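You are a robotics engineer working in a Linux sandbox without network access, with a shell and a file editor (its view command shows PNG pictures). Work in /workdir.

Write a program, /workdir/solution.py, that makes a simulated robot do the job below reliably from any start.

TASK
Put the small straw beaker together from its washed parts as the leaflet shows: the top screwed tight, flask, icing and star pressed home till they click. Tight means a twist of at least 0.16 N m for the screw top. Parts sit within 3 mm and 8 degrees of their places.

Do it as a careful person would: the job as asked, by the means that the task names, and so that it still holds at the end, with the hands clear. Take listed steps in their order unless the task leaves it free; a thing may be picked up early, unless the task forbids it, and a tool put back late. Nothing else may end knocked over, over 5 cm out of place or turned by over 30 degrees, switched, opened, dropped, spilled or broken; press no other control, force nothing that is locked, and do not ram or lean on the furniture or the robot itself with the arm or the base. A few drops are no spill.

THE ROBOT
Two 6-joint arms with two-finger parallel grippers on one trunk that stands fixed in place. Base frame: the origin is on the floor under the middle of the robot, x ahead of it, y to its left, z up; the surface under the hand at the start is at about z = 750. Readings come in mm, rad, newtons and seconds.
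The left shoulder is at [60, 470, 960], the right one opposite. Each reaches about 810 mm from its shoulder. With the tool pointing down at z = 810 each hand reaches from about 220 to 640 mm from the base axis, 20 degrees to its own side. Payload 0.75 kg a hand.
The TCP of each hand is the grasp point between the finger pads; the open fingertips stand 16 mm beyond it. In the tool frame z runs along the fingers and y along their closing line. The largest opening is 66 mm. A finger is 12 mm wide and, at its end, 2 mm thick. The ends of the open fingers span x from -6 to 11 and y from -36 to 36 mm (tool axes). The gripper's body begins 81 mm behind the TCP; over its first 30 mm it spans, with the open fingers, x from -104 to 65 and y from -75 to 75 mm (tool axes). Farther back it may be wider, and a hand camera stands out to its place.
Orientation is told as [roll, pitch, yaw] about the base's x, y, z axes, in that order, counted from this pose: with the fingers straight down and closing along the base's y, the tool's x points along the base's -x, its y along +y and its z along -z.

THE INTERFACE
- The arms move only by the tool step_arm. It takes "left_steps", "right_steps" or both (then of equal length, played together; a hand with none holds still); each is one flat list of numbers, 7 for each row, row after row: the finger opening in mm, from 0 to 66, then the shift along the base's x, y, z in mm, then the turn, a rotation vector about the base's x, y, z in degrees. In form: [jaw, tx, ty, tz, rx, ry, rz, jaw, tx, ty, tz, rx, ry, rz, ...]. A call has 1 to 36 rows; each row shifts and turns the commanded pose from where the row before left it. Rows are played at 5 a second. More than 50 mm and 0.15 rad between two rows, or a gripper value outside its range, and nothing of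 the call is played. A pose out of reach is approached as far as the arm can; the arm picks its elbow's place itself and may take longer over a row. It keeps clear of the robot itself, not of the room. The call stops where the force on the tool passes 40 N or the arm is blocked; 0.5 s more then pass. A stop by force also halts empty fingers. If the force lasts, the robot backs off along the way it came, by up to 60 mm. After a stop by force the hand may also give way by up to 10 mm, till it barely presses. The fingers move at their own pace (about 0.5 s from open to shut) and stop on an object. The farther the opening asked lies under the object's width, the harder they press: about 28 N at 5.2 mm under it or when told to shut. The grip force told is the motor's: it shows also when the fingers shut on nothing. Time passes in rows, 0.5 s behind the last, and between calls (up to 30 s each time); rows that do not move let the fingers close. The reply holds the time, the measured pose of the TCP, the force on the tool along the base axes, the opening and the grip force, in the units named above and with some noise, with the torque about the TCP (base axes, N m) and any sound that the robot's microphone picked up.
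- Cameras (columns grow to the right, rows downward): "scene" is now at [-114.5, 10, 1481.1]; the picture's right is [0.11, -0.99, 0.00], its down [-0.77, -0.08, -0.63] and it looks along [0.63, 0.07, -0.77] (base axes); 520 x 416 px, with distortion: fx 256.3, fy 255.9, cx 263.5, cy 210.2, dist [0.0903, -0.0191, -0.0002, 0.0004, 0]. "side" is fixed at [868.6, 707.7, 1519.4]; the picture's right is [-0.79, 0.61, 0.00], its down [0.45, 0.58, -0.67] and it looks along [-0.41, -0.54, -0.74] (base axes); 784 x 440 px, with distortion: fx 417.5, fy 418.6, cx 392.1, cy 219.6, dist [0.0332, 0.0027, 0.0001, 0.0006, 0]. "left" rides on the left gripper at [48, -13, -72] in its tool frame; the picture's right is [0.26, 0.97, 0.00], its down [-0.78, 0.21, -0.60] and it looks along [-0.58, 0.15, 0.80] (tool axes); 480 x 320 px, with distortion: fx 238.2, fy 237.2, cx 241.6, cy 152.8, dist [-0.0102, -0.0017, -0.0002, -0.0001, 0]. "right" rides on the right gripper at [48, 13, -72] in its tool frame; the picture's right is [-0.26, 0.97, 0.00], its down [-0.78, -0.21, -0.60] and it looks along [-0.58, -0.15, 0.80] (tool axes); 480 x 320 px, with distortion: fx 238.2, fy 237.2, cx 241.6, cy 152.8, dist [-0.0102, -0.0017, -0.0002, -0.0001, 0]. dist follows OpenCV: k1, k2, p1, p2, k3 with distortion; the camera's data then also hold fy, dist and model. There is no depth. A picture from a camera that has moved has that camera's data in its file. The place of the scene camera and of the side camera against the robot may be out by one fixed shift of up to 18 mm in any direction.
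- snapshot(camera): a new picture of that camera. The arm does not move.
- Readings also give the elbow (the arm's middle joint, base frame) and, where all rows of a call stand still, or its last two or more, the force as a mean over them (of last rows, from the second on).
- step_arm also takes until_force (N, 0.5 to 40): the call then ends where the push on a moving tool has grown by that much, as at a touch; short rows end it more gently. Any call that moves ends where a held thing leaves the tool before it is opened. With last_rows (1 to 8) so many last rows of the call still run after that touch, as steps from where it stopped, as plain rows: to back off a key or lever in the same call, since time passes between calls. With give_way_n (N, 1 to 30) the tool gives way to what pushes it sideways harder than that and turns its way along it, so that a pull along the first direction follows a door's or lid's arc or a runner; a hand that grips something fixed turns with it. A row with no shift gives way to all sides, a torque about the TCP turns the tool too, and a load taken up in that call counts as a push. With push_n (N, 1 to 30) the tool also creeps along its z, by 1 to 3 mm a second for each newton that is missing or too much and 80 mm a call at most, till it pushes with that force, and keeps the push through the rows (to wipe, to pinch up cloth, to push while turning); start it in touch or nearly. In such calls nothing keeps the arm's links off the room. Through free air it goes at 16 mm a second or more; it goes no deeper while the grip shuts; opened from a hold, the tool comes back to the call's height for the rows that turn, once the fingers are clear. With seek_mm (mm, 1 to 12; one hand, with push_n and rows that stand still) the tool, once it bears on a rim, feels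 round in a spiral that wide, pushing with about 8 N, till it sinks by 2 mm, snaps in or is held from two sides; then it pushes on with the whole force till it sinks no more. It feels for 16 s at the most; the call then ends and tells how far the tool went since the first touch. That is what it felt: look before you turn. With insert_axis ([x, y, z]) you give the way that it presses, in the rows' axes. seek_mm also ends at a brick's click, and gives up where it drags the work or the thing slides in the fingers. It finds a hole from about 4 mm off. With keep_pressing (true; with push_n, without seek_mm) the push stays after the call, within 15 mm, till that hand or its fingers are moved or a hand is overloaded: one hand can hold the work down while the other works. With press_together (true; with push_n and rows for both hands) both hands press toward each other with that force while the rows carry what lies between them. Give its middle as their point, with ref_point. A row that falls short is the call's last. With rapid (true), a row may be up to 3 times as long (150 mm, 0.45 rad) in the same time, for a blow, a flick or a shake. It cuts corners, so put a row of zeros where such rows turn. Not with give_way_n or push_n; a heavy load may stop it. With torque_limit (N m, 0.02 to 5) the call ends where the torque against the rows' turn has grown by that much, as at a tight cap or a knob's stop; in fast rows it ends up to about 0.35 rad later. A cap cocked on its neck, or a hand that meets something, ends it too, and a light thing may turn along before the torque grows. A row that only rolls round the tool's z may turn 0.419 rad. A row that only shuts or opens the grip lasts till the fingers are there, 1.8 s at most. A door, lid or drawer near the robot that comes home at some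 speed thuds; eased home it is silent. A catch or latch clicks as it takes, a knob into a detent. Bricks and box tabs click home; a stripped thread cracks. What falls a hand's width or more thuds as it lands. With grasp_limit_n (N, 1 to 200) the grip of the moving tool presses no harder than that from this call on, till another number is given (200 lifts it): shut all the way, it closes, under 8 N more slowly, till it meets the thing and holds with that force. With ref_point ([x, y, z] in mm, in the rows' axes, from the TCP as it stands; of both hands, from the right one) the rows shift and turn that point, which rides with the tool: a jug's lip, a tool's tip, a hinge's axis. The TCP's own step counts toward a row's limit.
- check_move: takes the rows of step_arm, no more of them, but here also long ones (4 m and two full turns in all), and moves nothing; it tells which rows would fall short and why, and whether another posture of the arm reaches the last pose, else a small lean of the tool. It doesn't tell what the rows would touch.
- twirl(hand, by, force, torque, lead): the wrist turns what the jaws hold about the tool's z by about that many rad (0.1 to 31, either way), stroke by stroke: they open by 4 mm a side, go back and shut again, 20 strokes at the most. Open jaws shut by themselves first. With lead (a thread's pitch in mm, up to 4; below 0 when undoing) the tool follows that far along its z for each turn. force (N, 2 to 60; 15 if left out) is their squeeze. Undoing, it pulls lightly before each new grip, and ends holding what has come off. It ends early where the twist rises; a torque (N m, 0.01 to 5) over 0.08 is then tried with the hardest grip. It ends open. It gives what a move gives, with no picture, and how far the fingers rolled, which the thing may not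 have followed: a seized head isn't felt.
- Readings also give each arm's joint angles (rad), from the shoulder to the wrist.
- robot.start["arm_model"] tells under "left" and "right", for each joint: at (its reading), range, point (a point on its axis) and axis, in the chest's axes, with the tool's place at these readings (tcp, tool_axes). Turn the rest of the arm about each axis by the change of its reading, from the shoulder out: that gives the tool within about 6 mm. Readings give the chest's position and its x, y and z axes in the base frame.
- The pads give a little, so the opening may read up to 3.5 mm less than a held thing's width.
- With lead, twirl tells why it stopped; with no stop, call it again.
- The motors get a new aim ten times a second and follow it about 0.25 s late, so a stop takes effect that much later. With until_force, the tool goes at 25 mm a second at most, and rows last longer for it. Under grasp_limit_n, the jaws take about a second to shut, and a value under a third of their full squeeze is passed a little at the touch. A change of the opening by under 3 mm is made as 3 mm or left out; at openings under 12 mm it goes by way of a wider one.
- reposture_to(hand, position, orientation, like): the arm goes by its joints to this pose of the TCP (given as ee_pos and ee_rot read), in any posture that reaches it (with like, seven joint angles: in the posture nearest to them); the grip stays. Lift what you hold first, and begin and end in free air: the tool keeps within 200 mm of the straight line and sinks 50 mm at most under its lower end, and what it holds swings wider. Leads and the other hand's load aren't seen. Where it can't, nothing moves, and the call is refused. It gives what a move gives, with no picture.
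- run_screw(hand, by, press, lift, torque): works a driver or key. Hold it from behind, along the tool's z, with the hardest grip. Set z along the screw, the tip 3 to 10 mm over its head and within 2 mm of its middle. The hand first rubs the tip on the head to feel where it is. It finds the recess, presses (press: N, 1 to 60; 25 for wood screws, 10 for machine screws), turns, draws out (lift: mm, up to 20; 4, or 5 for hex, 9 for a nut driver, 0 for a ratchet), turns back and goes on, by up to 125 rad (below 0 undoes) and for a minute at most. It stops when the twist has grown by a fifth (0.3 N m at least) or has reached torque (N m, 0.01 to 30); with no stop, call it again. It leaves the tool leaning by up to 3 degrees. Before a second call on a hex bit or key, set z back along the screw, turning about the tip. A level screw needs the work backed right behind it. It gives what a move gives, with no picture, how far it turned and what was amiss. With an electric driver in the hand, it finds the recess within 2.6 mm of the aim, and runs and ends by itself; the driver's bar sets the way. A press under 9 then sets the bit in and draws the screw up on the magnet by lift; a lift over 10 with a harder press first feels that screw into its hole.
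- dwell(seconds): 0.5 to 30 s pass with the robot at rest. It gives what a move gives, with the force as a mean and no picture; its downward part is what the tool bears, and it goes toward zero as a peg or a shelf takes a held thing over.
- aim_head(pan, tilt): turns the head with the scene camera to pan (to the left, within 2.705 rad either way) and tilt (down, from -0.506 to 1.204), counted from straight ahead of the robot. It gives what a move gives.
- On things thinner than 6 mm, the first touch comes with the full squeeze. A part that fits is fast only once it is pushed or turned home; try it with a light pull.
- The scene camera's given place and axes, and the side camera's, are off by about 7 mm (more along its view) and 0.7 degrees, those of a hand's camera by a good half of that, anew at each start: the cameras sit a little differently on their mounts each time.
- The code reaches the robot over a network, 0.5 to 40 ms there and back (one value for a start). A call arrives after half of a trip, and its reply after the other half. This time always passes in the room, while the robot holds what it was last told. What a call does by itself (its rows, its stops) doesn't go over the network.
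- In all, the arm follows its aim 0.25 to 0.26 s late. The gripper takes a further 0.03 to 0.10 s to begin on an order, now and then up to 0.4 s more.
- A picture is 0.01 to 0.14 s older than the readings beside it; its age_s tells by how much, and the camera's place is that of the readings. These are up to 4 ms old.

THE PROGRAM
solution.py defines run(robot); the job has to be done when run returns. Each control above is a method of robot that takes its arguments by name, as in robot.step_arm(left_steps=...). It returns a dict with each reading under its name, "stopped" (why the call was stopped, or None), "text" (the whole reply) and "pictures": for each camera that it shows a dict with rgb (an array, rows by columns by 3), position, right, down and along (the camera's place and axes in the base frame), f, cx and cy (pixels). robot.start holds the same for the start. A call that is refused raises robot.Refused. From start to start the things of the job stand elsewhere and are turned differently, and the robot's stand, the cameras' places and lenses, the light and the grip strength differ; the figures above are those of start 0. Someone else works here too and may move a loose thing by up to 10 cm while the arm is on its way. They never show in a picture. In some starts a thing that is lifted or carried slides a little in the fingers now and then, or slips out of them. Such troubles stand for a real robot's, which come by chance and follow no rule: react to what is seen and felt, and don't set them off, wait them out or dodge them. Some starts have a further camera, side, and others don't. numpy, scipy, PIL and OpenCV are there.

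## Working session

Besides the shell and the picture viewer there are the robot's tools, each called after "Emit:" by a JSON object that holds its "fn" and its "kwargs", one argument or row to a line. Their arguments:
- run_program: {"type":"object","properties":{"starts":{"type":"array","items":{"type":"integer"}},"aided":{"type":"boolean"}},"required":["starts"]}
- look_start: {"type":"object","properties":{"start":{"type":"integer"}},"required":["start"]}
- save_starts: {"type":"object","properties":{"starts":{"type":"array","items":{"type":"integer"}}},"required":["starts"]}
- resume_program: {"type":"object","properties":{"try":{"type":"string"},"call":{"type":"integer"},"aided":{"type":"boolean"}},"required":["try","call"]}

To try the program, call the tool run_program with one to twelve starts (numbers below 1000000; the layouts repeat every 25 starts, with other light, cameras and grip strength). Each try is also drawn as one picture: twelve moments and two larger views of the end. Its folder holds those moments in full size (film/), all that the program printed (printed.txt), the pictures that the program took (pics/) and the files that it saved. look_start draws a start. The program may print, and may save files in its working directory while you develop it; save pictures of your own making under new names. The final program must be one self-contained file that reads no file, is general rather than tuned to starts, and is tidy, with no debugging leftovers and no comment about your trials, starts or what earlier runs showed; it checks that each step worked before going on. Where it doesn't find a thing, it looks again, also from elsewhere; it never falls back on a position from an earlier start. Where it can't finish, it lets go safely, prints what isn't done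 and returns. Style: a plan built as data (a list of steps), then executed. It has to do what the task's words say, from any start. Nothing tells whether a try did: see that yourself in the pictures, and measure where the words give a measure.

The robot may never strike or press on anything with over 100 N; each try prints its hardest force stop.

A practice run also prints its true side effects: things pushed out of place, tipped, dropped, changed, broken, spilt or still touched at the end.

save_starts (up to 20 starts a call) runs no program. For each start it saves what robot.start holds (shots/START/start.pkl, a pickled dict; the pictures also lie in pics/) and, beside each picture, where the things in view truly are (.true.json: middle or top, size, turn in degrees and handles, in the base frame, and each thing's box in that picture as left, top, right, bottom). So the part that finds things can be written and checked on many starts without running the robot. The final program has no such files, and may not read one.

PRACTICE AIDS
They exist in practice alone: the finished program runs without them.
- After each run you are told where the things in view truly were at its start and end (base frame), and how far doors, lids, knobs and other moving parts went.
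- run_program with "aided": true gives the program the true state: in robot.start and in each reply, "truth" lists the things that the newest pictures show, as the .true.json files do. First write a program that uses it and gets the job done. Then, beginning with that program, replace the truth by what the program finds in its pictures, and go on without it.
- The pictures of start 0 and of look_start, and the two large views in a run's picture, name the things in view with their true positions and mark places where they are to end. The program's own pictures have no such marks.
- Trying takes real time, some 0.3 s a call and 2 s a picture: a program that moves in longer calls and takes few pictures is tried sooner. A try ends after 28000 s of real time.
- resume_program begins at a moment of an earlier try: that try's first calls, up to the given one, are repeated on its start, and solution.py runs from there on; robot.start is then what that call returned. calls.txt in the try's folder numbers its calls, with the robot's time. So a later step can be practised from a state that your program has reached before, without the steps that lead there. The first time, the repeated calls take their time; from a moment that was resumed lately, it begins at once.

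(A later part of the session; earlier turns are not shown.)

```bash
cd /workdir; sed -n 1,520p src/g_job.py
```

```text
# ---------------------------------------------------------------- the plan


@dataclass
class Step:
    """A part goes down onto another one, or onto the table.

    gate is its height over that one where the two meet, within how well it has to be aimed there, seat
    where it ends, leeway how much higher it may be seen, slides how far over the seat the fingers leave it.
    It has to point along the in_line parts. One that overhangs may tip over a brink, that far from the axis,
    till the next part holds it down. Squashed by more than that share, it is let go at the gate to spring open.
    """
    part: str
    onto: str = None
    gate: float = 0.0
    within: float = 0.45
    seat: float = 0.0
    leeway: float = 2.0
    slides: float = 0.0
    finish: str = None
    in_line: tuple = ()
    brink: float = 0.0
    squash: float = 1.0


@dataclass
class Alignment:
    """A part that is free to swing round the beaker's axis is checked against others, and brought in line with them."""
    part: str
    in_line: tuple


PLAN = [
    Step("boot", leeway=6),
    Step("flask", "boot", gate=35.3, within=0.8, seat=5, finish="click"),
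    Step("band", "flask", gate=108, seat=30.3, slides=70),
    Step("collar", "flask", gate=133, seat=110),
    Step("sieve", "flask", gate=134, within=0.6, seat=38.8, slides=13),
    Step("seal", "sieve", gate=101, seat=97.6, leeway=1.3, slides=2, finish="square"),
    Step("top", "seal", gate=4.8, within=0.6, seat=-18.4, slides=6, finish="screw"),
    Step("straw", "top", gate=39, seat=-67.5),
    Step("loop", "top", gate=39, seat=27.4, in_line=("collar",), brink=27, squash=0.12),
    Step("icing", "straw", gate=125, seat=100, finish="click"),
    Step("star", "straw", gate=139, seat=119, finish="click", in_line=("collar",)),
    Alignment("collar", ("star",)),
    Alignment("loop", ("collar", "star")),
]
ATTEMPTS = 7


# ---------------------------------------------------------------- the table and what is on it

SURVEY = {  # x, y, z of the hand, and the heading and lean of its fingers in degrees
    "left": [(360, 140, 980, -60, 30), (240, 220, 1020, -20, 0), (470, 220, 980, 40, 30), (510, 300, 1020, 60, 0),
             (510, 540, 1020, -60, 0), (240, 620, 1020, -20, 0)],
    "right": [(280, -60, 1020, 80, 0), (440, -140, 1020, -40, 0), (480, -140, 980, 40, 30), (510, -300, 1020, 60, 0),
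              (240, -460, 980, 80, 30), (300, -360, 990, -10, 15)]}
STANDING = (6, 6, 1.0, 0.7 * DEG, 0.7 * DEG, 0.1 * DEG)
SEATED = (0.6, 0.6, 0.4, 0.2 * DEG, 0.2 * DEG, 4 * DEG)
FRESH = (3, 3, 4, 3 * DEG, 3 * DEG, 6 * DEG)
LESS_SURE = (7, 7, 7, 3, 3, 3)
BEAKER_BERTH = 165.0


def around(point, radius):
    return np.maximum(point[:2] - radius, WHOLE_TABLE[0]), np.minimum(point[:2] + radius, WHOLE_TABLE[1])


def reaches(spots):
    """How far the spots are from the nearer shoulder, and from the farther one."""
    return np.sort([np.linalg.norm((spots - SHOULDER[hand])[:, :2], axis=1) for hand in HANDS], axis=0)


def steadied(body, before):
    """The body's pose; a round one is spun back about its axis to how it was taken to lie before."""
    pose = body.pose
    if body.part.symmetry:
        return pose
    return frame(pose[:3, 3], swing(before[:3, 2], pose[:3, 2]) @ before[:3, :3])


class Bench:
    """Knows where the things are, looks at them and gets the arms about between them."""

    def __init__(self, robot):
        self.rig = Rig(robot)
        self.arms = list(self.rig.arms.values())
        self.things, self.last_seen, self.built = {}, {}, {}
        self.rounds = itertools.count()

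    def other(self, arm):
        return self.rig.arms[OTHER[arm.hand]]

    def free_arms(self):
        return [arm for arm in self.arms if arm.held is None and not arm.steadying]

    def clouds(self, *without):
        return [apply(body.pose, body.part.cloud) for name, body in self.things.items() if name not in without]

    def lose(self, name):
        self.last_seen[name] = self.things.pop(name).pose

    def park(self, arm):
        self.travel(arm, PARKED[arm.hand])

    def make_way(self, arm, *goals):
        """Parks the other arm if it is near any of the arm's goals."""
        other = self.other(arm)
        room = Room([other.cloud()])
        if other in self.free_arms() and min(room.gap(arm, goal, OPEN, arm.load) for goal in goals) < 18:
            self.park(other)

    def travel(self, arm, goal):
        if strain(goal) == np.inf:
            raise Setback(f"the {arm.hand} arm cannot reach there")
        if arm.astray:
            arm.settle()
        other, parking = self.other(arm), goal is PARKED[arm.hand]
        if not parking:
            self.make_way(arm, goal)
        path = arm.route(goal, Room([*self.clouds(), other.cloud()]))
        if path is None and other in self.free_arms() and not parking:
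            self.park(other)
            path = arm.route(goal, Room([*self.clouds(), other.cloud()]))
        if path is None:
            raise Setback(f"the {arm.hand} arm finds no free way")
        arm.follow([joints - JOINT_SAG for joints in path], pace=40 if arm.held is None else 30, rest=2)

    def look_round(self):
        """Views of the whole table; each further round takes them from somewhat different places."""
        varied = next(self.rounds)
        views, random = [], np.random.default_rng(varied)
        for arm in self.free_arms():
            arm.jaw = OPEN
            for station in SURVEY[arm.hand]:
                for attempt in range(30):
                    x, y, z, yaw, lean = station + random.normal(size=5) * [40, 40, 15, 35, 8] * (varied + attempt > 0)
                    joints = arm.solve(frame((x, y, z), tool_rotation(yaw * DEG, lean * DEG)))
                    if strain(joints) < np.inf and z > 960 and Room(self.clouds()).gap(arm, joints, OPEN) > 24:
                        self.travel(arm, joints)
                        views.append(self.rig.view(arm.hand))
                        break
        return views

    def look_at(self, arm, point, elevation, distances=(180, 220, 270, 330), keep_clear=()):
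        """Two views of a point, from different sides."""
        views, arm.jaw = [], OPEN
        if self.other(arm) in self.free_arms() and np.linalg.norm(self.other(arm).pose[:3, 3] - point) < 220:
            self.park(self.other(arm))
        room = Room([*self.clouds(), self.other(arm).cloud(), *keep_clear])
        for joints in two_vantages(arm, point, room, elevation, distances):
            self.travel(arm, joints)
            views.append(self.rig.view(arm.hand))
            views[-1].spread *= LESS_SURE
        return views

    def glance(self, arm):
        """A view from each hand as it stands; the given one's is the surer."""
        views = [self.rig.view(each.hand) for each in (arm, self.other(arm))]
        views[1].spread *= LESS_SURE
        return views

    def nearest_free_arm(self, point):
        return min(self.free_arms(), key=lambda arm: np.linalg.norm(SHOULDER[arm.hand] - point))

    def survey(self):
        """Looks over the whole table, finds the things and calibrates the arms on them."""
        for arm in self.arms:
            arm.settle()
        views = []
        for _ in range(3):
            views += self.look_round()
            self.things = find_things(views)
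            if len(self.things) == len(PARTS):
                break

    def board_at(self, pose):
        """The board and what lies on it, as they are once it has been moved to that pose."""
        board = inverse(self.things["board"].pose)
        poses = {name: board @ body.pose for name, body in self.things.items() if name not in self.built}
        return {name: Body(PARTS[name], pose @ own) for name, own in poses.items() if (np.abs(own[:2, 3]) < BOARD_HALF).all()}

    def follow_board(self, views):
        """Notes where the loose board has got to, if the views show that."""
        board, others = self.things.get("board"), self.things.values()
        still = fitted(views, board.anew(RACKED), others, (5, 3, 2)) if board else 1
        if still > 0.7:
            return
        guesses = [Body(board.part, shifted(board.pose, 12 * way)) for way in (0 * X, X, -X, Y, -Y)]
        guesses += filter(None, [len(views) > 2 and still < 0.3 and locate_board(views)])
        merits = [fitted(views, guess, others) - min(np.linalg.norm(guess.centre - board.centre) / 200, 0.1) for guess in guesses]
        if max(merits) > max(still + 0.06, 0.5):
            self.things.update(self.board_at(guesses[np.argmax(merits)].pose))
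            note(f"  board moved from {board.centre.round()} to {self.things['board'].centre.round()} true {DBG['truth'].get('board', {}).get('centre')}")  #dbg

    def identify(self, views, name, area):
        """Looks for a loose or racked part in the views, and notes where it is."""
        self.follow_board(views)
        racked = name in ON_BOARD and "board" in self.things and locate_racked(views, name, self.things)
        body = racked or locate(views, PARTS[name], self.things, area)
        if body:
            self.things[name] = body
        return body

    def look_for(self, name):
        """Looks for a part round where it was last, and then all over the table; tells whether it was found."""
        views = []
        if name in self.last_seen:
            point = apply(self.last_seen[name], PARTS[name].mesh.centre) * [1, 1, 0] + (TABLE + 20) * Z
            views = self.look_at(self.nearest_free_arm(point), point, 60, (280, 330, 380))
            if views and self.identify(views, name, around(point, 190)):
                return True
        for _ in range(2):
            views += self.look_round()
            if self.identify(views, name, WHOLE_TABLE):
                return True
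        return False

    def measure(self, views, bodies):
        matches = refine(views, bodies, [*self.things.values(), *(arm.held for arm in self.arms if arm.held)])
        sketch(self, views, matches, bodies)  #dbg
        return matches

    def measure_beaker(self, views, *fresh):
        """Measures the beaker as a whole, with parts just put on it and whatever the hands hold; again if it has shifted.

        Gives the share of the outline that was borne out for the beaker and for each of the parts.
        """
        before, held = dict(self.things), [arm.held for arm in self.arms]
        for _ in range(3):
            shift = (self.things["boot"].pose - before["boot"].pose)[:3, 3] * [1, 1, 0]
            self.things.update({name: Body(PARTS[name], shifted(before[name].pose, shift)) for name in (*self.built, *fresh)})
            for arm, body in zip(self.arms, held):
                arm.held = body and body.anew(HELD)
            seen = self.fit_beaker(views, fresh)
            if np.linalg.norm(self.things["boot"].x[:2]) < 3:
                break
        return seen

    def fit_beaker(self, views, fresh):
        before = self.things["boot"].pose
        for view in views:
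            view.x[:] = 0
        boot = Body(PARTS["boot"], frame(before[:3, 3] * [1, 1, 0] + TABLE * Z), STANDING)
        stand = inverse(frame(before[:3, 3], swing(Z, before[:3, 2])))
        for name in fresh:
            self.things[name] = Body(PARTS[name], stand @ self.things[name].pose, FRESH, base=boot)
        for name, height in self.built.items():
            seat = frame(height * Z, turn(heading(self.things[name].pose[:, 0]) * Z))
            self.things[name] = Body(PARTS[name], seat, SEATED, base=boot)
        self.things["boot"] = boot
        beaker = [self.things[name] for name in self.built]
        others = [*(arm.held for arm in self.arms if arm.held), *(self.things[name] for name in fresh)]
        matches = self.measure(views, [*others, *beaker])
        return {"beaker": support(matches, *beaker or others),
                **{body.part.name: support(matches, body) for body in [*beaker, *others]}}

    def trace_beaker(self, views):
        """Searches the views for the beaker within a hand's width of where it stood; tells whether it is there."""
        before, random = dict(self.things), np.random.default_rng(0)
        foot = before["boot"].pose[:3, 3] * [1, 1, 0] + TABLE * Z
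        known = {name: body for name, body in before.items() if name not in self.built}
        known.update({arm.hand: arm.held for arm in self.arms if arm.held})
        terms = []
        for name in [name for name in ("boot", "flask", "band", "collar", "top", "icing") if name in self.built]:
            points = random.permutation(apply(before[name].pose, PARTS[name].sparse) - foot)[:40]
            terms.append(([Evidence(view, PARTS[name], known.values()) for view in views], points, np.ones(len(points))))
        boot = locate(views, PARTS["boot"], known, around(foot, 130)) if len(terms) == 1 else None
        stand = boot.pose if boot else sweep(terms, (*(foot[:2] - 130), -np.pi / 2), (*(foot[:2] + 130), np.pi / 2))
        self.things.update({name: Body(PARTS[name], stand @ frame(-foot) @ before[name].pose) for name in self.built})
        agreed = self.measure_beaker(views)["beaker"]
        note(f"  traced beaker to {self.things['boot'].pose[:3, 3].round()} from {foot.round()} {agreed:.2f}")  #dbg
        if agreed < 0.5:
            self.things = before
        return agreed >= 0.5

    def check_beaker(self, views, least=0.45):
        """Measures the beaker; if it is not where it was, looks for it farther afield and has the step taken anew."""
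        before, held = dict(self.things), [arm.held for arm in self.arms]
        seen = self.measure_beaker(views)
        if seen["beaker"] >= least:
            return seen
        self.things, point = before, before["boot"].pose[:3, 3] + 50 * Z
        for arm, body in zip(self.arms, held):
            arm.held = body
        found = self.trace_beaker(views)
        for arm in self.free_arms():
            found = found or self.trace_beaker(self.look_at(arm, point, 40, (300, 350, 400)))
        for arm, body in zip(self.arms, held):
            arm.held = body
        raise Setback("the beaker has been moved" if found else "the beaker is not seen standing")

    def look_before(self, arm, name):
        """Measures the part before the hand, or looks for it nearby; gives it, or None if it is not in view."""
        views, seen = [self.rig.view(arm.hand)], self.things[name].anew(LOOSE)
        agreed = support(self.measure(views, [seen]), seen)
        unmoved = agreed > 0.38 and np.linalg.norm(seen.x[:2]) < 4
        if not (unmoved and name in ON_BOARD):
            self.follow_board(views)
        if unmoved or agreed > 0.55:
            self.things[name] = Body(seen.part, steadied(seen, seen.home))
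            return seen
        self.lose(name)
        return self.identify(views, name, around(seen.centre, 130))

    def look_in_hand(self, arm, views=()):
        """Measures how the part sits in the fingers, where it may have swivelled, slid or given way."""
        views, held, pad = views or [self.rig.view(arm.hand)], arm.held, arm.hold.grip.pad
        squashes = {held.x[6], 0.08, 0.16, 0.24} if held.part.soft else {0}
        best = (-1, None)
        slips = itertools.product(range(-36, 37, 12), (0, 5, -4, 10, -9))
        for swivel, slide in sorted(slips, key=lambda slip: abs(slip[0]) + 2 * abs(slip[1])):
            moved = frame(pad + slide * Z, turn(swivel * DEG * Y)) @ frame(-pad) @ held.pose
            for squash in squashes:
                guess = Body(held.part, moved, HELD, arm.hand, squash)
                merit = support(refine(views, [guess], []), guess) - abs(swivel) / 300
                best = max(best, (merit, guess), key=lambda pair: pair[0])
            if best[0] > 0.75 - abs(swivel) / 300:
                break
        arm.held = best[1].anew(HELD)
        if support(self.measure(views, [arm.held]), arm.held) < 0.3:
            arm.held = held
            if abs(arm.posture.width - arm.hold.grip.width) > 6 or arm.posture.width < 1:
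                raise Slip(f"the {held.part.name} is not in the fingers", arm)

    def free_spots(self, name, room, xs, ys):
        """Points on the table with their distances from other things, where that is more than room."""
        spots = np.array([(x, y, TABLE) for x in range(*xs, 10) for y in range(*ys, 10)])
        gaps = cKDTree(Room(self.clouds(name)).points[:, :2]).query(spots[:, :2])[0]
        return spots[gaps > room], gaps[gaps > room]

    def building_spots(self):
        """Free spots that both hands reach, best first, as (cost, point)."""
        spots, gaps = self.free_spots("boot", 46, (300, 460), (-160, 220))
        near, far = reaches(spots)
        costs = (np.maximum(100 - gaps, 0) / 18) ** 2 + (np.maximum(far - 530, 0) / 28) ** 2
        return [(costs[k], spots[k]) for k in np.argsort(costs) if near[k] < 550]

    def spare_poses(self, part):
        """Ways to lay a part on a free spot, with costs: to the left, in the middle, to the right, or where both hands reach."""
        spots, gaps = self.free_spots(part.name, part.mesh.radius + 15, (300, 560), (-300, 560))
        if self.built:
            away = np.linalg.norm(spots - self.things["boot"].pose[:3, 3], axis=1) > BEAKER_BERTH
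            spots, gaps = spots[away], gaps[away]
        cramped = np.maximum(part.mesh.radius + 70 - gaps, 0)
        costs = [8 * cramped + np.linalg.norm(spots[:, :2] - (400, 280 * side), axis=1) for side in (1, 0, -1)]
        costs.append(cramped + reaches(spots)[1])
        return [(8 * (tilt in part.perches), shifted(resting(part, tilt, yaw * DEG, 0), spots[k]))
                for k in {cost.argmin() for cost in costs if len(cost)}
                for tilt in part.rests + part.perches for yaw in range(0, 360, 30)]


# ---------------------------------------------------------------- handling the parts

HOVER = 16.0
PINCH, SLIDE, SEAL_BORE = 4.7, 1.0, 16.9
HOPS = 4
ASKEW = 10 * DEG
SCREWING_HEIGHT, PITCH, TIGHT = 30.0, 3.0, 0.28
STROKES, ROLL_RANGE = 7, 2.65
STEADYING = [Grip(height, 52, 12, 40) for height in (80, 86)]
AWKWARD = 14.0
BOARD_DRAW = 30.0
COCKED = 17 * DEG
IN_LINE, LONGEST_SWING = 4.5 * DEG, 14 * DEG


class Job(Bench):
    """Carries out the steps of the plan."""

    def __init__(self, robot):
        super().__init__(robot)
        self.tight, self.presses, self.board_drawn, self.setback, self.silent = False, 0, False, None, []

    def places(self, step):
        """The poses that the step's part may end in, with their costs, and how high it has to come in."""
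        if step.onto is None:
            return [(cost, frame(spot, turn(yaw * DEG * Z))) for cost, spot in self.building_spots()[:3]
                    for yaw in range(0, 360, 20)], 40
        onto = self.things[step.onto].pose
        seat = apply(onto, step.gate * Z) + (step.seat + step.slides - step.gate) * Z
        peak = max(apply(self.things[name].pose, PARTS[name].mesh.vertices)[:, 2].max() for name in self.built)
        if step.part == "collar":
            yaws = [(abs(off) / 8, (line + off) * DEG) for line in (0, 180) for off in (0, -15, 15, -30, 30)]
        elif step.in_line:
            handles = heading(self.things[step.in_line[0]].pose[:, 0])
            handles += dbg_yaw(step)  #dbg
            yaws = [(abs(off) / 2.5, handles + (line + off) * DEG) for line in (0, 180) for off in (0, -15, 15, -30, 30)]
        else:
            yaws = [(0, yaw * DEG) for yaw in range(0, 360, 10)]
        return [(cost, frame(seat, turn(yaw * Z))) for cost, yaw in yaws], peak - seat[2] + HOVER

    def stopovers(self, name, places=None, rise=0):
        """Poses on the table from which a part can be taken again, to one of the places if given, with what that costs."""
        part, others = PARTS[name], self.clouds(name)
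        placing = placer(part, places, rise, others) if places else lambda arm, hold: (0, None)
        return [(cost + move.cost, pose) for cost, pose in self.spare_poses(part)
                if (move := best_grasp(self.arms, Body(part, pose), part.grips, others, placing))]

    def shift(self, name, stopovers, *without, brushing=0.0):
        """The best grasp that takes a part to one of the stopovers, or None; brushing counts the things that much less tall."""
        body = self.things[name]
        others = [cloud - brushing * (cloud - TABLE) * Z for cloud in self.clouds(name, *without)]
        grips = [*body.part.grips, *body.part.shifting]
        move = best_grasp(self.arms, body, grips, others, placer(body.part, stopovers, 30, others), upright=0)
        return move and replace(move, stopovers=stopovers)

    def draw_board_aside(self, step, stopovers):
        """Once in the job, slides the board a little by its post if that lets a hand at the step's part; tells whether it did."""
        if "board" not in self.things or self.board_drawn:
            return False
        before, board = dict(self.things), self.things["board"]
        move = best_grasp(self.arms, board, board.part.shifting, self.clouds("board"), upright=0)
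        for angle in (180, 135, 225, 90, 270, 0) if move else ():
            way = turn(angle * DEG * Z) @ X
            moved = self.board_at(shifted(board.pose, BOARD_DRAW * way))
            self.things.update(moved)
            cloud = apply(moved["board"].pose, board.part.cloud)
            helps = Room(self.clouds(*moved)).tree.query(cloud)[0].min() > 8 and self.shift(step.part, stopovers)
            self.things.update(before)
            if helps:
                break
        else:
            return False
        arm, self.board_drawn = move.arm, True
        note(f"pick board {arm.hand} cost {move.cost:.1f} lean {move.hold.lean} way {way.round(1)}")  #dbg
        arm.jaw = OPEN
        self.travel(arm, arm.solve(backed_off(board.pose @ inverse(move.hold.pose), 60)))
        self.follow_board([self.rig.view(arm.hand)])
        self.close_on(arm, self.things["board"].pose @ inverse(move.hold.pose), move)
        held = inverse(arm.pose) @ self.things["board"].pose
        arm.glide(shifted(arm.pose, BOARD_DRAW * way), way, move.hold.grip.pad, within=3, pace=6, feel=15)
        drawn = (arm.pose @ held - self.things["board"].pose)[:3, 3] * [1, 1, 0]
        self.things.update(self.board_at(shifted(self.things["board"].pose, drawn)))
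        arm.set_jaw(OPEN)
        arm.back_away()
        self.follow_board(self.glance(arm))
        return True

    def choose_move(self, step):
        """The grasp for the step's part: straight to its place or, failing a good one, to a better lie on the table.

        If there is neither, a part or the board is got out of its way, or at last a grasp with less room to spare is taken.
        """
        body, others = self.things[step.part], self.clouds(step.part)
        places, rise = self.places(step)
        move = best_grasp(self.arms, body, body.part.grips, others, placer(body.part, places, rise, others))
        if move and move.cost < AWKWARD:
            return move
        stopovers = self.stopovers(step.part, places, rise)
        detour = self.shift(step.part, stopovers)
        if detour or move:
            return detour if move is None or detour and detour.cost < move.cost - 2 else move
        loose = [name for name, thing in self.things.items() if thing.part.grips and name not in (step.part, *self.built)]
        for name in sorted(loose, key=lambda name: np.linalg.norm(self.things[name].centre - body.centre))[:3]:
            if self.shift(step.part, stopovers, name):
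                away = [(cost, pose) for cost, pose in self.stopovers(name) if np.linalg.norm(pose[:3, 3] - body.centre) > 220]
                move = self.shift(name, away)
                if move:
                    return move
        if self.draw_board_aside(step, stopovers):
            return self.choose_move(step)
        for brushing in (0.08, 0.16):
            move = self.shift(step.part, stopovers, brushing=brushing)
            if move:
                return move
        self.lose(step.part)
        raise Setback(f"no hand can take the {step.part} to its place")

    def approach(self, step):
        """Brings a hand before the part to be taken next and measures it there; gives the move and the pose to shut in."""
        for _ in range(4):
            move = self.choose_move(step)
            arm, name = move.arm, move.part.name
            before = self.things[name].pose
            tool = before @ inverse(move.hold.pose)
            note(f"pick {name} {arm.hand} cost {move.cost:.1f} direct {not move.stopovers} lean {move.hold.lean} open {move.opening} tool z {tool[:3, 2].round(2)} q {np.degrees(arm.solve(tool)).round()}")  #dbg
            self.make_way(arm, arm.solve(tool))
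            arm.jaw = OPEN
            self.travel(arm, arm.solve(backed_off(tool, 60)))
            seen = self.look_before(arm, name)
            if seen:
                now = steadied(seen, before) @ inverse(move.hold.pose)
                if np.linalg.norm((now - tool)[:3, 3]) < 15 and np.linalg.norm(twist_between(tool, now)) < 0.25:
                    return move, now
            elif not self.look_for(name):
                break
        raise Setback(f"the {step.part} is not found where it was seen")

    def close_on(self, arm, tool, move):
        """Goes the last stretch to a grasp and shuts the fingers."""
        grip, way = move.hold.grip, way_in(tool)
        arm.jaw = move.opening
        arm.glide(backed_off(tool, grip.depth + 14), way, grip.pad, within=0.9)
        if arm.glide(tool, way, grip.pad, within=1.2, pace=6) > 3:
            raise Setback("the fingers met something on their way")
        if grip.thin and apply(tool, grip.pad)[2] < TABLE + BOARD_THICKNESS + 8:
            arm.glide(shifted(tool, -6 * Z), -Z, grip.pad, within=1.5, pace=1.5, feel=3)
        arm.set_jaw(0, grip.squeeze)
        note(f" shut {arm.posture.width} force {self.rig.reading[arm.hand + '_gripper_force']} at {arm.miss(tool, grip.pad, way)[:2]}")  #dbg
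        if not max(0.65 * grip.width - 2, 0.8) < arm.posture.width < grip.width + 6:
            raise Setback("the fingers missed")

    def widen_gap(self, arm, astride, pad):
        """Pushes the seal against its peg from behind, which doubles the gap on the other side."""
        arm.jaw = 49
        arm.glide(shifted(astride, 9 * Z), -Z, pad, within=1.2)
        arm.glide(astride, -Z, pad, within=1.5, pace=5)
        arm.glide(shifted(astride, 6.6 * astride[:3, 1]), astride[:3, 1], pad, within=1.5, pace=3, feel=3)
        peek(self, arm.hand, 'pushed')  #dbg
        arm.set_jaw(57)
        arm.glide(shifted(arm.pose, 11 * Z), Z, pad, within=3, pace=8)

    def slide_into_gap(self, arm, goal, pad):
        """Sets the inner fingertip down on the peg's edge and slides it outward till it sinks; tells whether it did."""
        outward = unit(goal[:3, 1] * [1, 1, 0])
        landing = shifted(goal, -SLIDE * outward)
        arm.glide(shifted(landing, 4.5 * Z), -Z, pad, within=0.6, pace=2)
```

```bash
cd /workdir; sed -n 520,1040p src/g_job.py
```

```text
        arm.glide(shifted(landing, 4.5 * Z), -Z, pad, within=0.6, pace=2)
        arm.glide(landing, -Z, pad, within=1.2, pace=1.5, feel=3.5)
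        for pulls in range(16):
            ahead, aside, _ = arm.miss(goal, pad, -Z)
            note(f"   slide ahead {ahead:.1f} out {-aside @ outward:.1f} side {np.cross(aside, outward)[2]:.1f} push {arm.force[2] - arm.drag:.1f} pull {arm.force @ outward:.1f}")  #dbg
            if ahead < 0.7 or aside @ outward < -2:
                break
            arm.nudge(pad, 1.2 * outward - 0.5 * Z * (arm.force[2] < arm.drag + 1.5))
        arm.nudge(pad, -0.5 * pulls * outward)
        for _ in range(4):
            ahead, aside, _ = arm.miss(goal, pad, -Z)
            note(f"   sink ahead {ahead:.1f} out {-aside @ outward:.1f} side {np.cross(aside, outward)[2]:.1f} push {arm.force[2] - arm.drag:.1f} pull {arm.force @ outward:.1f}")  #dbg
            if ahead < 0.3:
                break
            arm.nudge(pad, -0.8 * Z)
        return ahead < 1.0

    def pinch(self, arm, tool, move):
        """Takes the seal by the top of its wall, with the corner of one fingertip inside it."""
        grip, outward, first = move.hold.grip, tool[:3, 1], self.things["seal"].centre
        deep = shifted(tool, -PINCH * Z)
        if first[2] > TABLE + ON_BOARD["seal"][2, 3] - 4:
            self.widen_gap(arm, shifted(deep, -grip.closing * outward), grip.pad)
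        arm.jaw = 9
        for _ in range(2):
            arm.glide(shifted(deep, self.things["seal"].centre - first + 7 * Z), -Z, grip.pad, within=1.2)
            seen = self.things["seal"].anew(LOOSE)
            if support(self.measure([self.rig.view(arm.hand)], [seen]), seen) < 0.4:
                break
            self.things["seal"] = Body(seen.part, steadied(seen, seen.home))
            goal = shifted(deep, seen.centre - first + (arm.posture.width / 2 + SEAL_BORE - grip.closing) * outward)
            sunk = self.slide_into_gap(arm, goal, grip.pad)
            note(f" pinch attempt {arm.miss(goal, grip.pad, -Z)[0]:.1f} out {-arm.miss(goal, grip.pad, -Z)[1] @ outward:.1f} w {arm.posture.width}"); peek(self, arm.hand, 'pinch')  #dbg
            if sunk:
                arm.set_jaw(0)
                note(f" pinched {arm.posture.width} at {arm.miss(goal, grip.pad, -Z)[:2]}")  #dbg
                break
            arm.glide(shifted(goal, 9 * Z), Z, grip.pad, within=2, pace=4)
        if not 1 < arm.posture.width < 5:
            raise Setback("the fingers missed")

    def pick(self, step):
        """Takes up the step's part, or one that is in its way; gives the move."""
        move, tool = self.approach(step)
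        arm, part = move.arm, move.part
        (self.pinch if part.name == "seal" else self.close_on)(arm, tool, move)
        arm.held, arm.hold = Body(part, inverse(arm.pose) @ self.things.pop(part.name).pose, HELD, arm.hand), move.hold
        self.lift(arm)
        self.rig.clicks = self.presses = 0
        self.look_in_hand(arm)
        return move

    def lift(self, arm):
        """Raises the held part straight up till it is off whatever it stands on or in; slowly if that is the beaker."""
        own, others = apply(arm.held_pose, arm.held.part.cloud), Room(self.clouds()).points
        within = cKDTree(own[:, :2]).query(others[:, :2], distance_upper_bound=8)[0] < 8
        height = np.clip(others[within, 2].max(initial=0) - own[:, 2].min() + 9, 14, 130)
        if self.built and np.linalg.norm((arm.held_pose - self.things["boot"].pose)[:2, 3]) < 8:
            arm.glide(shifted(arm.pose, height * Z), Z, arm.held.pose[:3, 3], within=1.5, pace=3, feel=18)
        else:
            arm.glide(shifted(arm.pose, height * Z), Z, arm.hold.grip.pad, within=4, pace=10, feel=18)
        arm.follow([arm.raised(arm.aim, 30)], pace=15, rest=1)

    def choose_place(self, arm, places, rise, margin=-2):
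        hold = Hold(arm.hold.grip, arm.held.pose)
        return best_place(arm, arm.held.part, hold, places, rise, Room(self.clouds()), margin)[1]

    def set_down(self, arm, places=()):
        """Puts what the hand holds on the table: in the best of the places, or else anywhere free."""
        place = self.choose_place(arm, places, 30)
        if place is None:
            place = self.choose_place(arm, self.spare_poses(arm.held.part), 30, -12)
        if place is None:
            raise Setback(f"the {arm.held.part.name} cannot be laid down as it is held")
        self.travel(arm, arm.solve(shifted(place, 45 * Z) @ inverse(arm.held.pose)))
        self.look_in_hand(arm)
        arm.glide(shifted(place, -1.5 * Z) @ inverse(arm.held.pose), -Z, arm.hold.grip.pad, within=3, pace=12, feel=5)
        self.let_go(arm, apply(arm.pose, arm.load)[:, 2].min() - TABLE)

    def let_go(self, arm, slides=0.0):
        """Opens the fingers where the part is and backs away from it."""
        body = Body(arm.held.part, shifted(arm.held_pose, -slides * Z))
        self.things[body.part.name], arm.held = body, None
        extras = (5,) if arm.hold.grip.corner else (5, 8, 14, 24)
        arm.set_jaw(best_opening(arm, arm.joints, arm.hold.grip.width, Room(self.clouds()), extras)[0])
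        arm.back_away()

    def line_up(self, arm, step):
        """Measures the held part and the beaker together, from two sides with the free hand's camera."""
        onto = self.things[step.onto].pose
        lowered = arm.cloud() - (arm.held_pose[2, 3] - onto[2, 3] - step.seat - step.slides) * Z
        views = self.look_at(self.other(arm), apply(onto, step.gate * Z) + 8 * Z, 26, keep_clear=[lowered])
        views.append(self.rig.view(arm.hand))
        held, seen = arm.held, self.check_beaker(views)
        for chosen in (views[-1:], views[:-1]):
            if seen[step.part] < 0.55:
                arm.held = held
                self.look_in_hand(arm, chosen)
                seen = self.measure_beaker(views)
        if seen[step.part] < 0.4:
            self.set_down(arm)
            raise Setback(f"the {step.part} could not be made out in the fingers")

    def work_down(self, arm, seated):
        """Lowers a part that is through its gate; where it catches, eases it up and tries a little to the side."""
        foot, aside = arm.held.pose[:3, 3], np.zeros(3)
        for hop in range(HOPS):
            left = arm.glide(shifted(seated, aside - Z), -Z, foot, within=2.5, pace=3.5, feel=3.5)
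            note(f" hop attempt {hop}: {left:.1f}")  #dbg
            if left < 6 or hop == HOPS - 1:
                return
            peek(self, self.other(arm).hand, 'hop')  #dbg
            aside, drag = turn(2.4 * hop * Z) @ X, arm.drag
            arm.glide(shifted(seated, aside + (left + 1.5) * Z), Z, foot, within=1.2, pace=2)
            arm.way, arm.drag = -Z, drag

    def insert(self, arm, step):
        """Brings the held part over the beaker and lowers it to its seat; gives the tool's pose for that."""
        places, rise = self.places(step)
        for over in (14, 0):
            place = self.choose_place(arm, places, rise + over - 14)
            if place is not None:
                break
        else:
            self.set_down(arm, self.stopovers(step.part, places, rise))
            raise Setback(f"the {step.part} sat too badly in the fingers")
        self.travel(arm, arm.solve(shifted(place, (rise + over + 1) * Z) @ inverse(arm.held.pose)))
        arm.glide(shifted(place, rise * Z) @ inverse(arm.held.pose), -Z, arm.held.pose[:3, 3], within=2)
        for _ in range(4):
            self.line_up(arm, step)
            places, rise = self.places(step)
            place = min((pose for _, pose in places), key=lambda pose: angle_between(pose[:3, 0], place[:3, 0]))
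            if not step.in_line:
                place = frame(place[:3, 3], swing(arm.held_pose[:3, 2], Z) @ arm.held_pose[:3, :3])
            foot, seated = arm.held.pose[:3, 3], place @ inverse(arm.held.pose)
            if np.linalg.norm(twist_between(arm.pose, seated)) > ASKEW:
                self.travel(arm, arm.solve(shifted(seated, rise * Z)))
                arm.glide(shifted(seated, rise * Z), -Z, foot, within=2)
                continue
            gate = apply(self.things[step.onto].pose, step.gate * Z)[2]
            if arm.hold.grip.closing:
                seated = shifted(seated, max(gate + 1.5 - apply(seated, hand_corners(0))[:, 2].min(), 0) * Z)
            if arm.held.x[6] > step.squash:
                seated = shifted(seated, (step.gate - step.seat) * Z)
            travel = max(gate - apply(seated, foot)[2], 0)
            seated = shifted(seated, dbg_offset(step))  #dbg
            arm.glide(shifted(seated, (travel + 3) * Z), -Z, foot, within=step.within, pace=10)
            arm.glide(shifted(seated, max(travel - 4, 0) * Z), -Z, foot, within=0.7 if step.slides else 1.5, pace=2, feel=5)
            left = arm.miss(seated, foot, -Z)[0]
            note(f" {step.part} attempt: {left:.1f} of {travel:.1f} left; {arm.miss(seated, foot, -Z)[1].round(1)}")  #dbg
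            if left < max(travel - 2.5, 2):
                if travel > 8:
                    self.work_down(arm, seated)
                return seated
            peek(self, self.other(arm).hand, 'in')  #dbg
            arm.glide(shifted(seated, (rise + 10) * Z), Z, foot, within=3, pace=8, feel=20)
            arm.glide(shifted(seated, rise * Z), -Z, foot, within=2)
        self.set_down(arm)
        raise Setback(f"the {step.part} did not go onto the {step.onto}")

    def put_on(self, step):
        """Gets the step's part from wherever it is into its place, and lets go of it."""
        arm = next((arm for arm in self.arms if arm.held), None)
        if arm and arm.held.part.name != step.part:
            self.set_down(arm)
            raise Setback("another part was still in the hand")
        for _ in range(4):
            if not (arm and arm.held):
                move = self.pick(step)
                arm = move.arm
                if move.stopovers:
                    self.set_down(arm, move.stopovers)
        if arm.held is None:
            raise Setback(f"the {step.part} still lies badly")
        if step.onto is None:
            self.set_down(arm, self.places(step)[0])
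            return self.inspect(step, [self.rig.view(arm.hand)])
        seated = self.insert(arm, step)
        if step.finish == "click":
            arm.press(seated, arm.held.pose[:3, 3], 26)
        self.let_go(arm, step.slides if step.finish != "screw" else 0)
        return self.inspect(step, self.glance(arm))

    # ---- checking and finishing

    def out_of_line(self, step):
        """How far the part is turned from each of those that it has to be in line with."""
        own, *others = (heading(self.things[name].pose[:, 0]) for name in (step.part, *step.in_line))
        return wrap(own - np.array(others), np.pi)

    def misfit(self, step):
        """How far the part is over its seat and off its axis, and by how many degrees it leans."""
        own = self.things[step.part].pose
        onto = self.things[step.onto].pose if step.onto else frame(own[:3, 3] * [1, 1, 0] + TABLE * Z)
        pose = inverse(onto) @ own
        level = min(step.gate - step.seat, PARTS[step.part].mesh.vertices[:, 2].max())
        return pose[2, 3] - step.seat, np.hypot(*apply(pose, level * Z)[:2]), angle_between(pose[:3, 2], Z) / DEG

    def threaded(self, step):
        """Whether the part is on the beaker's axis, if perhaps not yet all the way down."""
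        if step.part not in self.things:
            return False
        high, off, lean = self.misfit(step)
        if step.onto is None:
            spots, own = self.building_spots(), self.things[step.part].pose[:3, 3]
            return lean < 5 and any(cost < spots[0][0] + 0.5 and np.linalg.norm(spot - own) < 14 for cost, spot in spots)
        scope = 1.7 if step.finish == "square" else 1
        return -7 < high < step.gate - step.seat + 2 and off < 4.5 * scope and lean < 14 * scope

    def felt_home(self, step):
        """Whether the part has been heard to click or felt to be tight."""
        return {"click": self.rig.clicks > 0, "screw": self.tight}.get(step.finish, False)

    def seated(self, step):
        """Whether the part is seen on its seat; the more surely it was pressed there, the more is put down to the cameras."""
        high, off, lean = self.misfit(step)
        leeway = step.leeway * (1 + 0.35 * (2 if self.felt_home(step) else min(self.presses, 2)))
        level = lean < 5 or step.brink > 0
        return self.threaded(step) and high - step.brink * np.sin(lean * DEG) < leeway and off < 1.3 * leeway and level

    def inspect(self, step, views):
        """Measures where the step's part is on the beaker; looks closer and longer if it is not plainly seated."""
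        before = dict(self.things)
        seen = self.measure_beaker(views, step.part)
        note(f"misfit {step.part} {np.round(self.misfit(step), 1)} support {seen[step.part]:.2f}")  #dbg
        unscrewed = step.finish == "screw" and not self.tight
        if seen[step.part] < 0.55 or not (self.threaded(step) if unscrewed else self.seated(step)):
            self.things = before
            self.lose(step.part)
            if not self.find_on_beaker(step):
                raise Setback(f"the {step.part} is not seen in its place")

    def find_on_beaker(self, step):
        """Looks for a part at all heights over its seat, and for a flat one also cocked; tells whether it was found."""
        def seat():
            point = apply(self.things[step.onto].pose, step.seat * Z) if step.onto else last[:3, 3]
            return frame(point, turn(heading(last[:, 0]) * Z))

        part, last, tried = PARTS[step.part], self.last_seen.get(step.part, np.eye(4)), []
        heights, tall = np.arange(0, step.gate - step.seat + 6, 8), part.mesh.vertices[:, 2].max()
        leans = [0 * X, Y, -Y, X, -X] if tall < 6 else [0 * X]
        point, clouds = apply(seat(), tall * Z), [apply(seat(), part.sparse + high * Z) for high in heights]
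        views = self.look_at(self.nearest_free_arm(point), point, 26, keep_clear=clouds)
        if step.onto:
            self.check_beaker(views, 0.3)
        before, lowest = self.things, seat()
        for lean, high in itertools.product(leans, heights):
            self.things = {**before, step.part: Body(part, lowest @ frame(high * Z, turn(COCKED * lean)))}
            agreed = self.measure_beaker(views, step.part)[step.part]
            tried.append((agreed + 0.08 * (self.presses > 0 and self.seated(step)), self.things))
            if tried[-1][0] > 0.7:
                break
        agreed, things = max(tried, key=lambda entry: entry[0])
        self.things = things; note(f"misfit {step.part} {np.round(self.misfit(step), 1)} closer look {agreed:.2f}")  #dbg
        self.things = things if agreed > 0.4 else before
        return agreed > 0.4

    def search(self, step):
        """Finds a lost part again: on the beaker first if it was lost over it, and else on the table first."""
        ways = [lambda: self.look_for(step.part), lambda: step.onto and self.find_on_beaker(step)]
        if step.onto and np.linalg.norm((self.last_seen.get(step.part, 0) - self.things[step.onto].pose)[:2, 3]) < 30:
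            ways.reverse()
        if not any(way() for way in ways):
            raise Setback(f"the {step.part} is nowhere to be seen")

    def press_home(self, step):
        """Presses the part down with the fingertips, set on it either side of its axis."""
        body = self.things[step.part]
        crown = body.part.crown
        move = best_grasp(self.arms, body, [crown], self.clouds(step.part))
        if move is None:
            raise Setback(f"no hand can press on the {step.part}")
        arm, upright = move.arm, frame(rotation=swing(body.pose[:3, 2], Z) @ body.pose[:3, :3])
        arm.jaw = OPEN
        self.travel(arm, arm.solve(shifted(body.pose @ inverse(move.hold.pose), 45 * Z)))
        self.measure_beaker(self.glance(arm), step.part)
        tool = shifted(upright, self.things[step.part].pose[:3, 3]) @ inverse(move.hold.pose)
        seated = shifted(tool, -(self.misfit(step)[0] + 3) * Z)
        arm.jaw = crown.width
        arm.glide(shifted(tool, 14 * Z), -Z, crown.pad, within=1)
        arm.glide(shifted(seated, -2 * Z), -Z, crown.pad, within=1.2, pace=5)
        arm.press(seated, crown.pad, 30 if step.finish == "click" else min(5 + 7 * self.presses, 20))
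        self.presses += 1
        arm.glide(shifted(tool, 20 * Z), Z, crown.pad, within=3, pace=8, feel=20)
        arm.jaw = OPEN
        arm.follow([arm.raised(arm.aim, 35)], pace=15, rest=2)
        return arm

    def square_up(self, step):
        """Shuts the fingers round the seal and the flange under it, one way and across, to centre the one on the other."""
        seat = apply(self.things[step.onto].pose, step.seat * Z)
        arm, first = min(itertools.product(self.arms, np.arange(0, 360, 15) * DEG), key=lambda way: sum(
            strain(way[0].solve(frame(seat + 40 * Z, tool_rotation(way[1] + across)))) for across in (0, np.pi / 2)))
        for yaw in (first, first + np.pi / 2):
            rotation = tool_rotation(yaw)
            arm.jaw = OPEN
            self.travel(arm, arm.solve(frame(seat + 55 * Z, rotation)))
            self.measure_beaker(self.glance(arm), step.part)
            seat = apply(self.things[step.onto].pose, step.seat * Z)
            tool = frame(seat - rotation @ [FINGER_MIDDLE, 0, FINGER_TIP - 3], rotation)
            arm.jaw = 60
            arm.glide(shifted(tool, 12 * Z), -Z, within=1.5)
            arm.glide(tool, -Z, within=1.2, pace=5)
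            arm.set_jaw(0, 6)
            peek(self, OTHER[arm.hand], 'sq'); note(f"square {arm.posture.width}")  #dbg
            arm.set_jaw(54)
            arm.back_away()
        self.things[step.part] = Body(PARTS[step.part], frame(seat))
        self.presses += 1
        return arm

    def stroke(self, arm, step):
        """Takes a new grip on the top and turns it as far as the wrist goes or till it is tight; tells whether it is."""
        with contextlib.suppress(Shortfall):
            arm.follow([np.r_[arm.aim[:5], ROLL_RANGE * SIDE[arm.hand]]], rest=1)
        friction = np.mean([arm.roll(0.04) for _ in range(5)][1:])
        self.measure_beaker(self.glance(arm), step.part)
        tool = frame(apply(self.things[step.part].pose, SCREWING_HEIGHT * Z), swing(arm.pose[:3, 2], -Z) @ arm.pose[:3, :3])
        arm.glide(shifted(tool, 20 * Z), -Z, within=0.8)
        if arm.glide(tool, -Z, within=0.7, pace=6) > 6:
            raise Setback("the fingers met something on their way")
        arm.set_jaw(0)
        if abs(arm.posture.width - PARTS[step.part].grips[0].width) > 4:
            raise Setback("the fingers missed")
        arm.nudge(np.zeros(3), np.zeros(3), push=-2 * Z)
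        twists, tight = [0.7 * TIGHT], False
        longest = 0.085 if self.misfit(step)[0] > 1.1 * PITCH else 0.04
        with contextlib.suppress(Shortfall):
            while not tight and arm.aim[5] * SIDE[arm.hand] > -ROLL_RANGE:
                twists.append(arm.roll(min((TIGHT + 0.06 - twists[-1]) / 4, longest), PITCH) - friction)
                tight = twists[-1] > TIGHT or min(twists[-14:]) > 0.75 * TIGHT
        note(f"twirled {tight} friction {friction:.2f} w {arm.posture.width} miss {arm.miss(tool, np.zeros(3), -Z)[0]:.1f} {arm.miss(tool, np.zeros(3), -Z)[1].round(1)} F {arm.force} twists {' '.join(f'{100 * t:.0f}' for t in twists)}"); peek(self, OTHER[arm.hand], 'screw'); note(f"  top {DBG['truth'].get('top')} collar {DBG['truth'].get('collar', {}).get('yaw')} flask {DBG['truth'].get('flask', {}).get('yaw')}")  #dbg
        arm.set_jaw(OPEN)
        arm.glide(shifted(arm.pose, 30 * Z), Z, within=3, pace=8, feel=20)
        return tight

    def steadying_grasp(self, turner, postures):
        """The best way for the turner's fellow to hold the flask, clear of the turner in those postures; or None."""
        others = [*self.clouds("flask"), *(turner.cloud(joints) for joints in postures)]
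        return best_grasp([self.other(turner)], self.things["flask"], STEADYING, others)

    @contextlib.contextmanager
    def flask_held(self, move, start, *fresh):
        """Holds the flask by that grasp for a while, once the other arm has been brought to its start."""
        holder, flask = move.arm, self.things["flask"].pose
        note(f"screw holder {holder.hand} cost {move.cost:.1f} z {(flask @ inverse(move.hold.pose))[:3, 2].round(2)} open {move.opening}")  #dbg
        holder.jaw = self.other(holder).jaw = OPEN
        self.travel(holder, holder.solve(backed_off(flask @ inverse(move.hold.pose), 70)))
        holder.steadying = True
        self.travel(self.other(holder), start)
        self.measure_beaker(self.glance(holder), *fresh)
        self.close_on(holder, steadied(self.things["flask"], flask) @ inverse(move.hold.pose), move)
        yield
        self.other(holder).back_away()
        holder.set_jaw(OPEN)
        holder.steadying = False
        holder.back_away()

    def screw(self, step):
        """One hand steadies the flask while the other, upright over the top, turns it till it is tight in two grips running."""
        top, options = self.things[step.part], []
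        for turner in self.arms:
            tools = [frame(apply(top.pose, SCREWING_HEIGHT * Z), tool_rotation(yaw * DEG)) for yaw in range(0, 360, 10)]
            tool = min(tools, key=lambda tool: strain(turner.solve(tool)))
            if strain(turner.solve(shifted(tool, 50 * Z))) < np.inf:
                move = self.steadying_grasp(turner, turner.solve(tool) + np.linspace(-3, 3, 9)[:, None] * np.eye(6)[5])
                if move:
                    options.append((move.cost + strain(turner.solve(tool)), turner, tool, move))
        if not options:
            raise Setback("the hands cannot get at the top and the flask together")
        _, turner, tool, move = min(options, key=lambda option: option[0])
        with self.flask_held(move, turner.solve(shifted(tool, 50 * Z)), step.part):
            strokes = (self.stroke(turner, step) for _ in range(STROKES))
            self.tight = any(first and second for first, second in itertools.pairwise(strokes))
        return turner

    def look_over(self, step):
        """Measures the finished beaker from two sides, wherever the step's parts may have swung to."""
        point, names = self.things["top"].centre, (step.part, *step.in_line)
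        views = self.look_at(self.nearest_free_arm(point), point, 40, (220, 270, 330))
        self.check_beaker(views)
        for name in names:
            guesses = [Body(PARTS[name], self.things[name].pose @ frame(rotation=turn(angle * Z)), SEATED)
                       for angle in np.arange(0, PARTS[name].symmetry - 0.1, 15 * DEG)]
            self.things[name] = max(guesses, key=lambda guess: fitted(views, guess, self.things.values()))
        faintest = min(names, key=(seen := self.measure_beaker(views)).get)
        if seen[faintest] < 0.4:
            raise Setback(f"the {faintest} is not seen on the beaker")
        note(f"misfit line {step.part} {(self.out_of_line(step) / DEG).round(1)} " + " ".join(f"{n} {heading(self.things[n].pose[:, 0]) / DEG:.1f}/{DBG['truth'].get(n, {}).get('yaw')}" for n in ('collar', 'loop', 'star')))  #dbg

    def in_line_pose(self, step):
        """The step's part as it is once it has been swung towards the others, as far as goes in one grip."""
        angle = np.clip(-self.out_of_line(step).mean(), -LONGEST_SWING, LONGEST_SWING)
        return self.things[step.part].pose @ frame(rotation=turn(angle * Z))

    def swinging_grasps(self, step):
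        """For each hand that can get there wide open, its best grasp on the place where the part's end belongs; best first."""
        def opened(arm, hold):
            tool = body.pose @ inverse(hold.pose)
            gap = min(room.gap(arm, arm.solve(backed_off(tool, distance)), OPEN) for distance in (0, 20, 60))
            return 8 / gap if gap > 1.5 else np.inf, None

        body, room = Body(PARTS[step.part], self.in_line_pose(step)), Room(self.clouds())
        moves = [best_grasp([arm], body, body.part.ends, self.clouds(step.part), opened, upright=0) for arm in self.arms]
        return sorted((replace(move, opening=OPEN) for move in moves if move), key=lambda move: move.cost)

    def swing_round(self, step, move):
        """Shuts the fingers gently where the part's end belongs, which swings it round to there."""
        arm, pose = move.arm, self.in_line_pose(step)
        note(f"pick swing {step.part} {arm.hand} cost {move.cost:.1f} lean {move.hold.lean} spin {move.hold.spin} at {move.hold.grip.height} {move.hold.grip.aside}")  #dbg
        self.close_on(arm, pose @ inverse(move.hold.pose), move)
        peek(self, OTHER[arm.hand], 'swing'); peek(self, arm.hand, 'swing')  #dbg
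        self.things[step.part] = Body(move.part, pose)
        arm.set_jaw(OPEN)

    def bring_in_line(self, step, stuck):
        """Swings a part towards the others; if it seems stuck to the flask, with the other hand holding that."""
        moves = self.swinging_grasps(step)
        if not moves:
            raise Setback(f"no hand can turn the {step.part}")
        ways = [[move.arm.solve(backed_off(self.in_line_pose(step) @ inverse(move.hold.pose), distance))
                 for distance in (60, 30, 0)] for move in moves]
        for move, way in zip(moves, ways) if stuck else ():
            steadying = self.steadying_grasp(move.arm, way)
            if steadying:
                with self.flask_held(steadying, way[0]):
                    self.swing_round(step, move)
                return
        arm = moves[0].arm
        arm.jaw = OPEN
        self.travel(arm, ways[0][0])
        self.measure_beaker(self.glance(arm))
        self.swing_round(step, moves[0])
        arm.back_away()

    def align(self, step):
        """One go at an alignment; ends with the part seen in line."""
        before = np.inf
        for swings_left in (3, 2, 1, 0):
            self.look_over(step)
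            off = np.abs(self.out_of_line(step)).max()
            if off < IN_LINE:
                return
            if swings_left:
                self.bring_in_line(step, stuck=off > 0.7 * before)
                before = off
        raise Setback(f"the {step.part} is out of line")

    def done(self, step):
        return self.seated(step) and (step.finish not in ("click", "screw") or self.felt_home(step) or self.presses > 2)

    def carry_out(self, step):
        """One go at a step, from wherever its part is now; ends with the part checked in its place."""
        if not self.things:
            self.survey()
            save_state(self, "surveyed")  #dbg
        if step.part not in self.things and not any(arm.held for arm in self.arms):
            self.search(step)
        if not self.threaded(step) or self.presses > 2 and not self.seated(step):
            self.put_on(step)
        if self.threaded(step) and not self.done(step) and step.onto:
            arm = {"screw": self.screw, "square": self.square_up}.get(step.finish, self.press_home)(step)
            self.inspect(step, self.glance(arm))
        if not self.done(step):
            raise Setback(f"the {step.part} is not home")
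        if step.finish == "click" and not self.rig.clicks:
            self.silent.append(step.part)
        self.built[step.part] = self.built.get(step.onto, 0) + step.seat

    def recover(self, setback):
        """Gets the hands out of whatever they were in the middle of."""
        for arm in self.arms:
            arm.steadying = False
            if arm.held and (isinstance(setback, Slip) and setback.arm is arm or arm.posture.width < 0.8):
                self.last_seen[arm.held.part.name] = arm.held_pose
                arm.held = None
        for arm in sorted(self.arms, key=lambda arm: arm.pose[2, 2]):
            if Room(self.clouds()).gap(arm, arm.joints, arm.posture.width, arm.load) < 15:
                if arm.held:
                    self.lift(arm)
                else:
                    arm.set_jaw(min(arm.posture.width + 12, OPEN))
                    arm.back_away()
            arm.settle()

    def achieve(self, step):
        """Takes the step, again if need be; tells whether it was done."""
        for _ in range(ATTEMPTS):
            try:
                if self.setback:
                    setback, self.setback = self.setback, None
                    self.recover(setback)
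                (self.align if isinstance(step, Alignment) else self.carry_out)(step)
                return True
            except (Setback, np.linalg.LinAlgError) as setback:
                print(f"{step.part}: {setback}")
                note(f"SETBACK {step.part}: {setback}"); save_state(self, f"setback{DBG['calls']}")  #dbg
                self.setback = setback
        return False

    def withdraw(self):
        """Lays down whatever is still held and takes the hands away."""
        for arm in self.arms:
            try:
                if arm.held:
                    self.set_down(arm)
                arm.jaw = arm.jaw if arm.held else OPEN
                self.park(arm)
            except Setback as setback:
                print(f"the {arm.hand} hand stays where it is: {setback}")


def run(robot):
    job = Job(robot)
    left = list(itertools.dropwhile(job.achieve, PLAN))
    job.withdraw()
    names = [f"making the {name} click" for name in job.silent]
    names += [f"{'lining up' if isinstance(step, Alignment) else 'fitting'} the {step.part}" for step in left]
    print("Not done: " + ", ".join(names) if names else "The beaker is put together.")
```

```bash
cd /workdir; ls runs/074_start523 runs/074_start523/film; ls -v runs/074_start523/pics | grep png | tr '\n' ' '; ls runs/074_start520; ls -v runs/074_start520/pics | grep png | wc -l; ls -v runs/074_start504/pics | grep png | wc -l
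```

```text
runs/074_start523:
calls.txt
film
film.png
pics
printed.txt
solution.py

runs/074_start523/film:
00_0s.png
01_43s.png
02_99s.png
03_129s.png
04_168s.png
05_216s.png
06_256s.png
07_327s.png
08_407s.png
09_505s.png
10_626s.png
11_774s.png
000_left.png 000_right.png 000_scene.png 000_side.png 005_left.png 008_left.png 010_left.png 012_left.png 015_left.png 017_left.png 020_right.png 022_right.png 025_right.png 027_right.png 030_right.png 032_right.png 035_left.png 053_left.png 059_left.png 062_left.png 064_left.png 067_left.png 069_left.png 071_left.png 074_left.png 076_left.png 079_right.png 081_right.png 084_right.png 086_right.png 088_right.png 091_right.png 093_left.png 096_left.png 098_left.png 100_left.png 103_left.png 105_left.png 107_right.png 110_right.png 112_right.png 114_right.png 117_right.png 119_right.png 124_left.png 126_left.png 129_left.png 131_left.png 133_left.png 135_left.png 138_left.png 140_left.png 142_right.png 144_right.png 147_right.png 149_right.png 151_right.png 153_right.png 156_left.png 158_left.png 160_left.png 162_left.png 164_left.png 166_left.png 169_right.png 171_right.png 173_right.png 175_right.png 178_right.png 180_right.png 184_left.png 187_left.png 189_left.png 191_left.png 193_left.png 195_left.png 197_left.png 200_left.png 202_right.png 204_right.png 206_right.png 208_right.png 211_right.png 213_right.png 215_left.png 217_left.png 219_left.png 222_left.png 224_left.png 226_left.png 228_right.png 230_right.png 232_right.png 234_right.png 237_right.png 239_right.png 243_left.png 245_left.png 248_left.png 250_left.png 252_left.png 254_left.png 256_left.png 258_left.png 260_right.png 263_right.png 265_right.png 267_right.png 269_right.png 271_right.png 274_left.png 276_left.png 278_left.png 280_left.png 282_left.png 284_left.png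 286_right.png 289_right.png 291_right.png 293_right.png 295_right.png 297_right.png 302_left.png 304_left.png 306_left.png 308_left.png 310_left.png 312_left.png 314_left.png 316_left.png 319_right.png 321_right.png 323_right.png 325_right.png 327_right.png 329_right.png 331_left.png 333_left.png 335_left.png 337_left.png 340_left.png 342_left.png 344_right.png 346_right.png 348_right.png 350_right.png 352_right.png 354_right.png 359_left.png 361_left.png 363_left.png 365_left.png 367_left.png 369_left.png 371_left.png 373_left.png 375_right.png 377_right.png 380_right.png 382_right.png 384_right.png 386_right.png 388_left.png 390_left.png 392_left.png 394_left.png 396_left.png 398_left.png 401_right.png 403_right.png 405_right.png 407_right.png 409_right.png 411_right.png calls.txt
film
film.png
pics
printed.txt
solution.py
77
141
```

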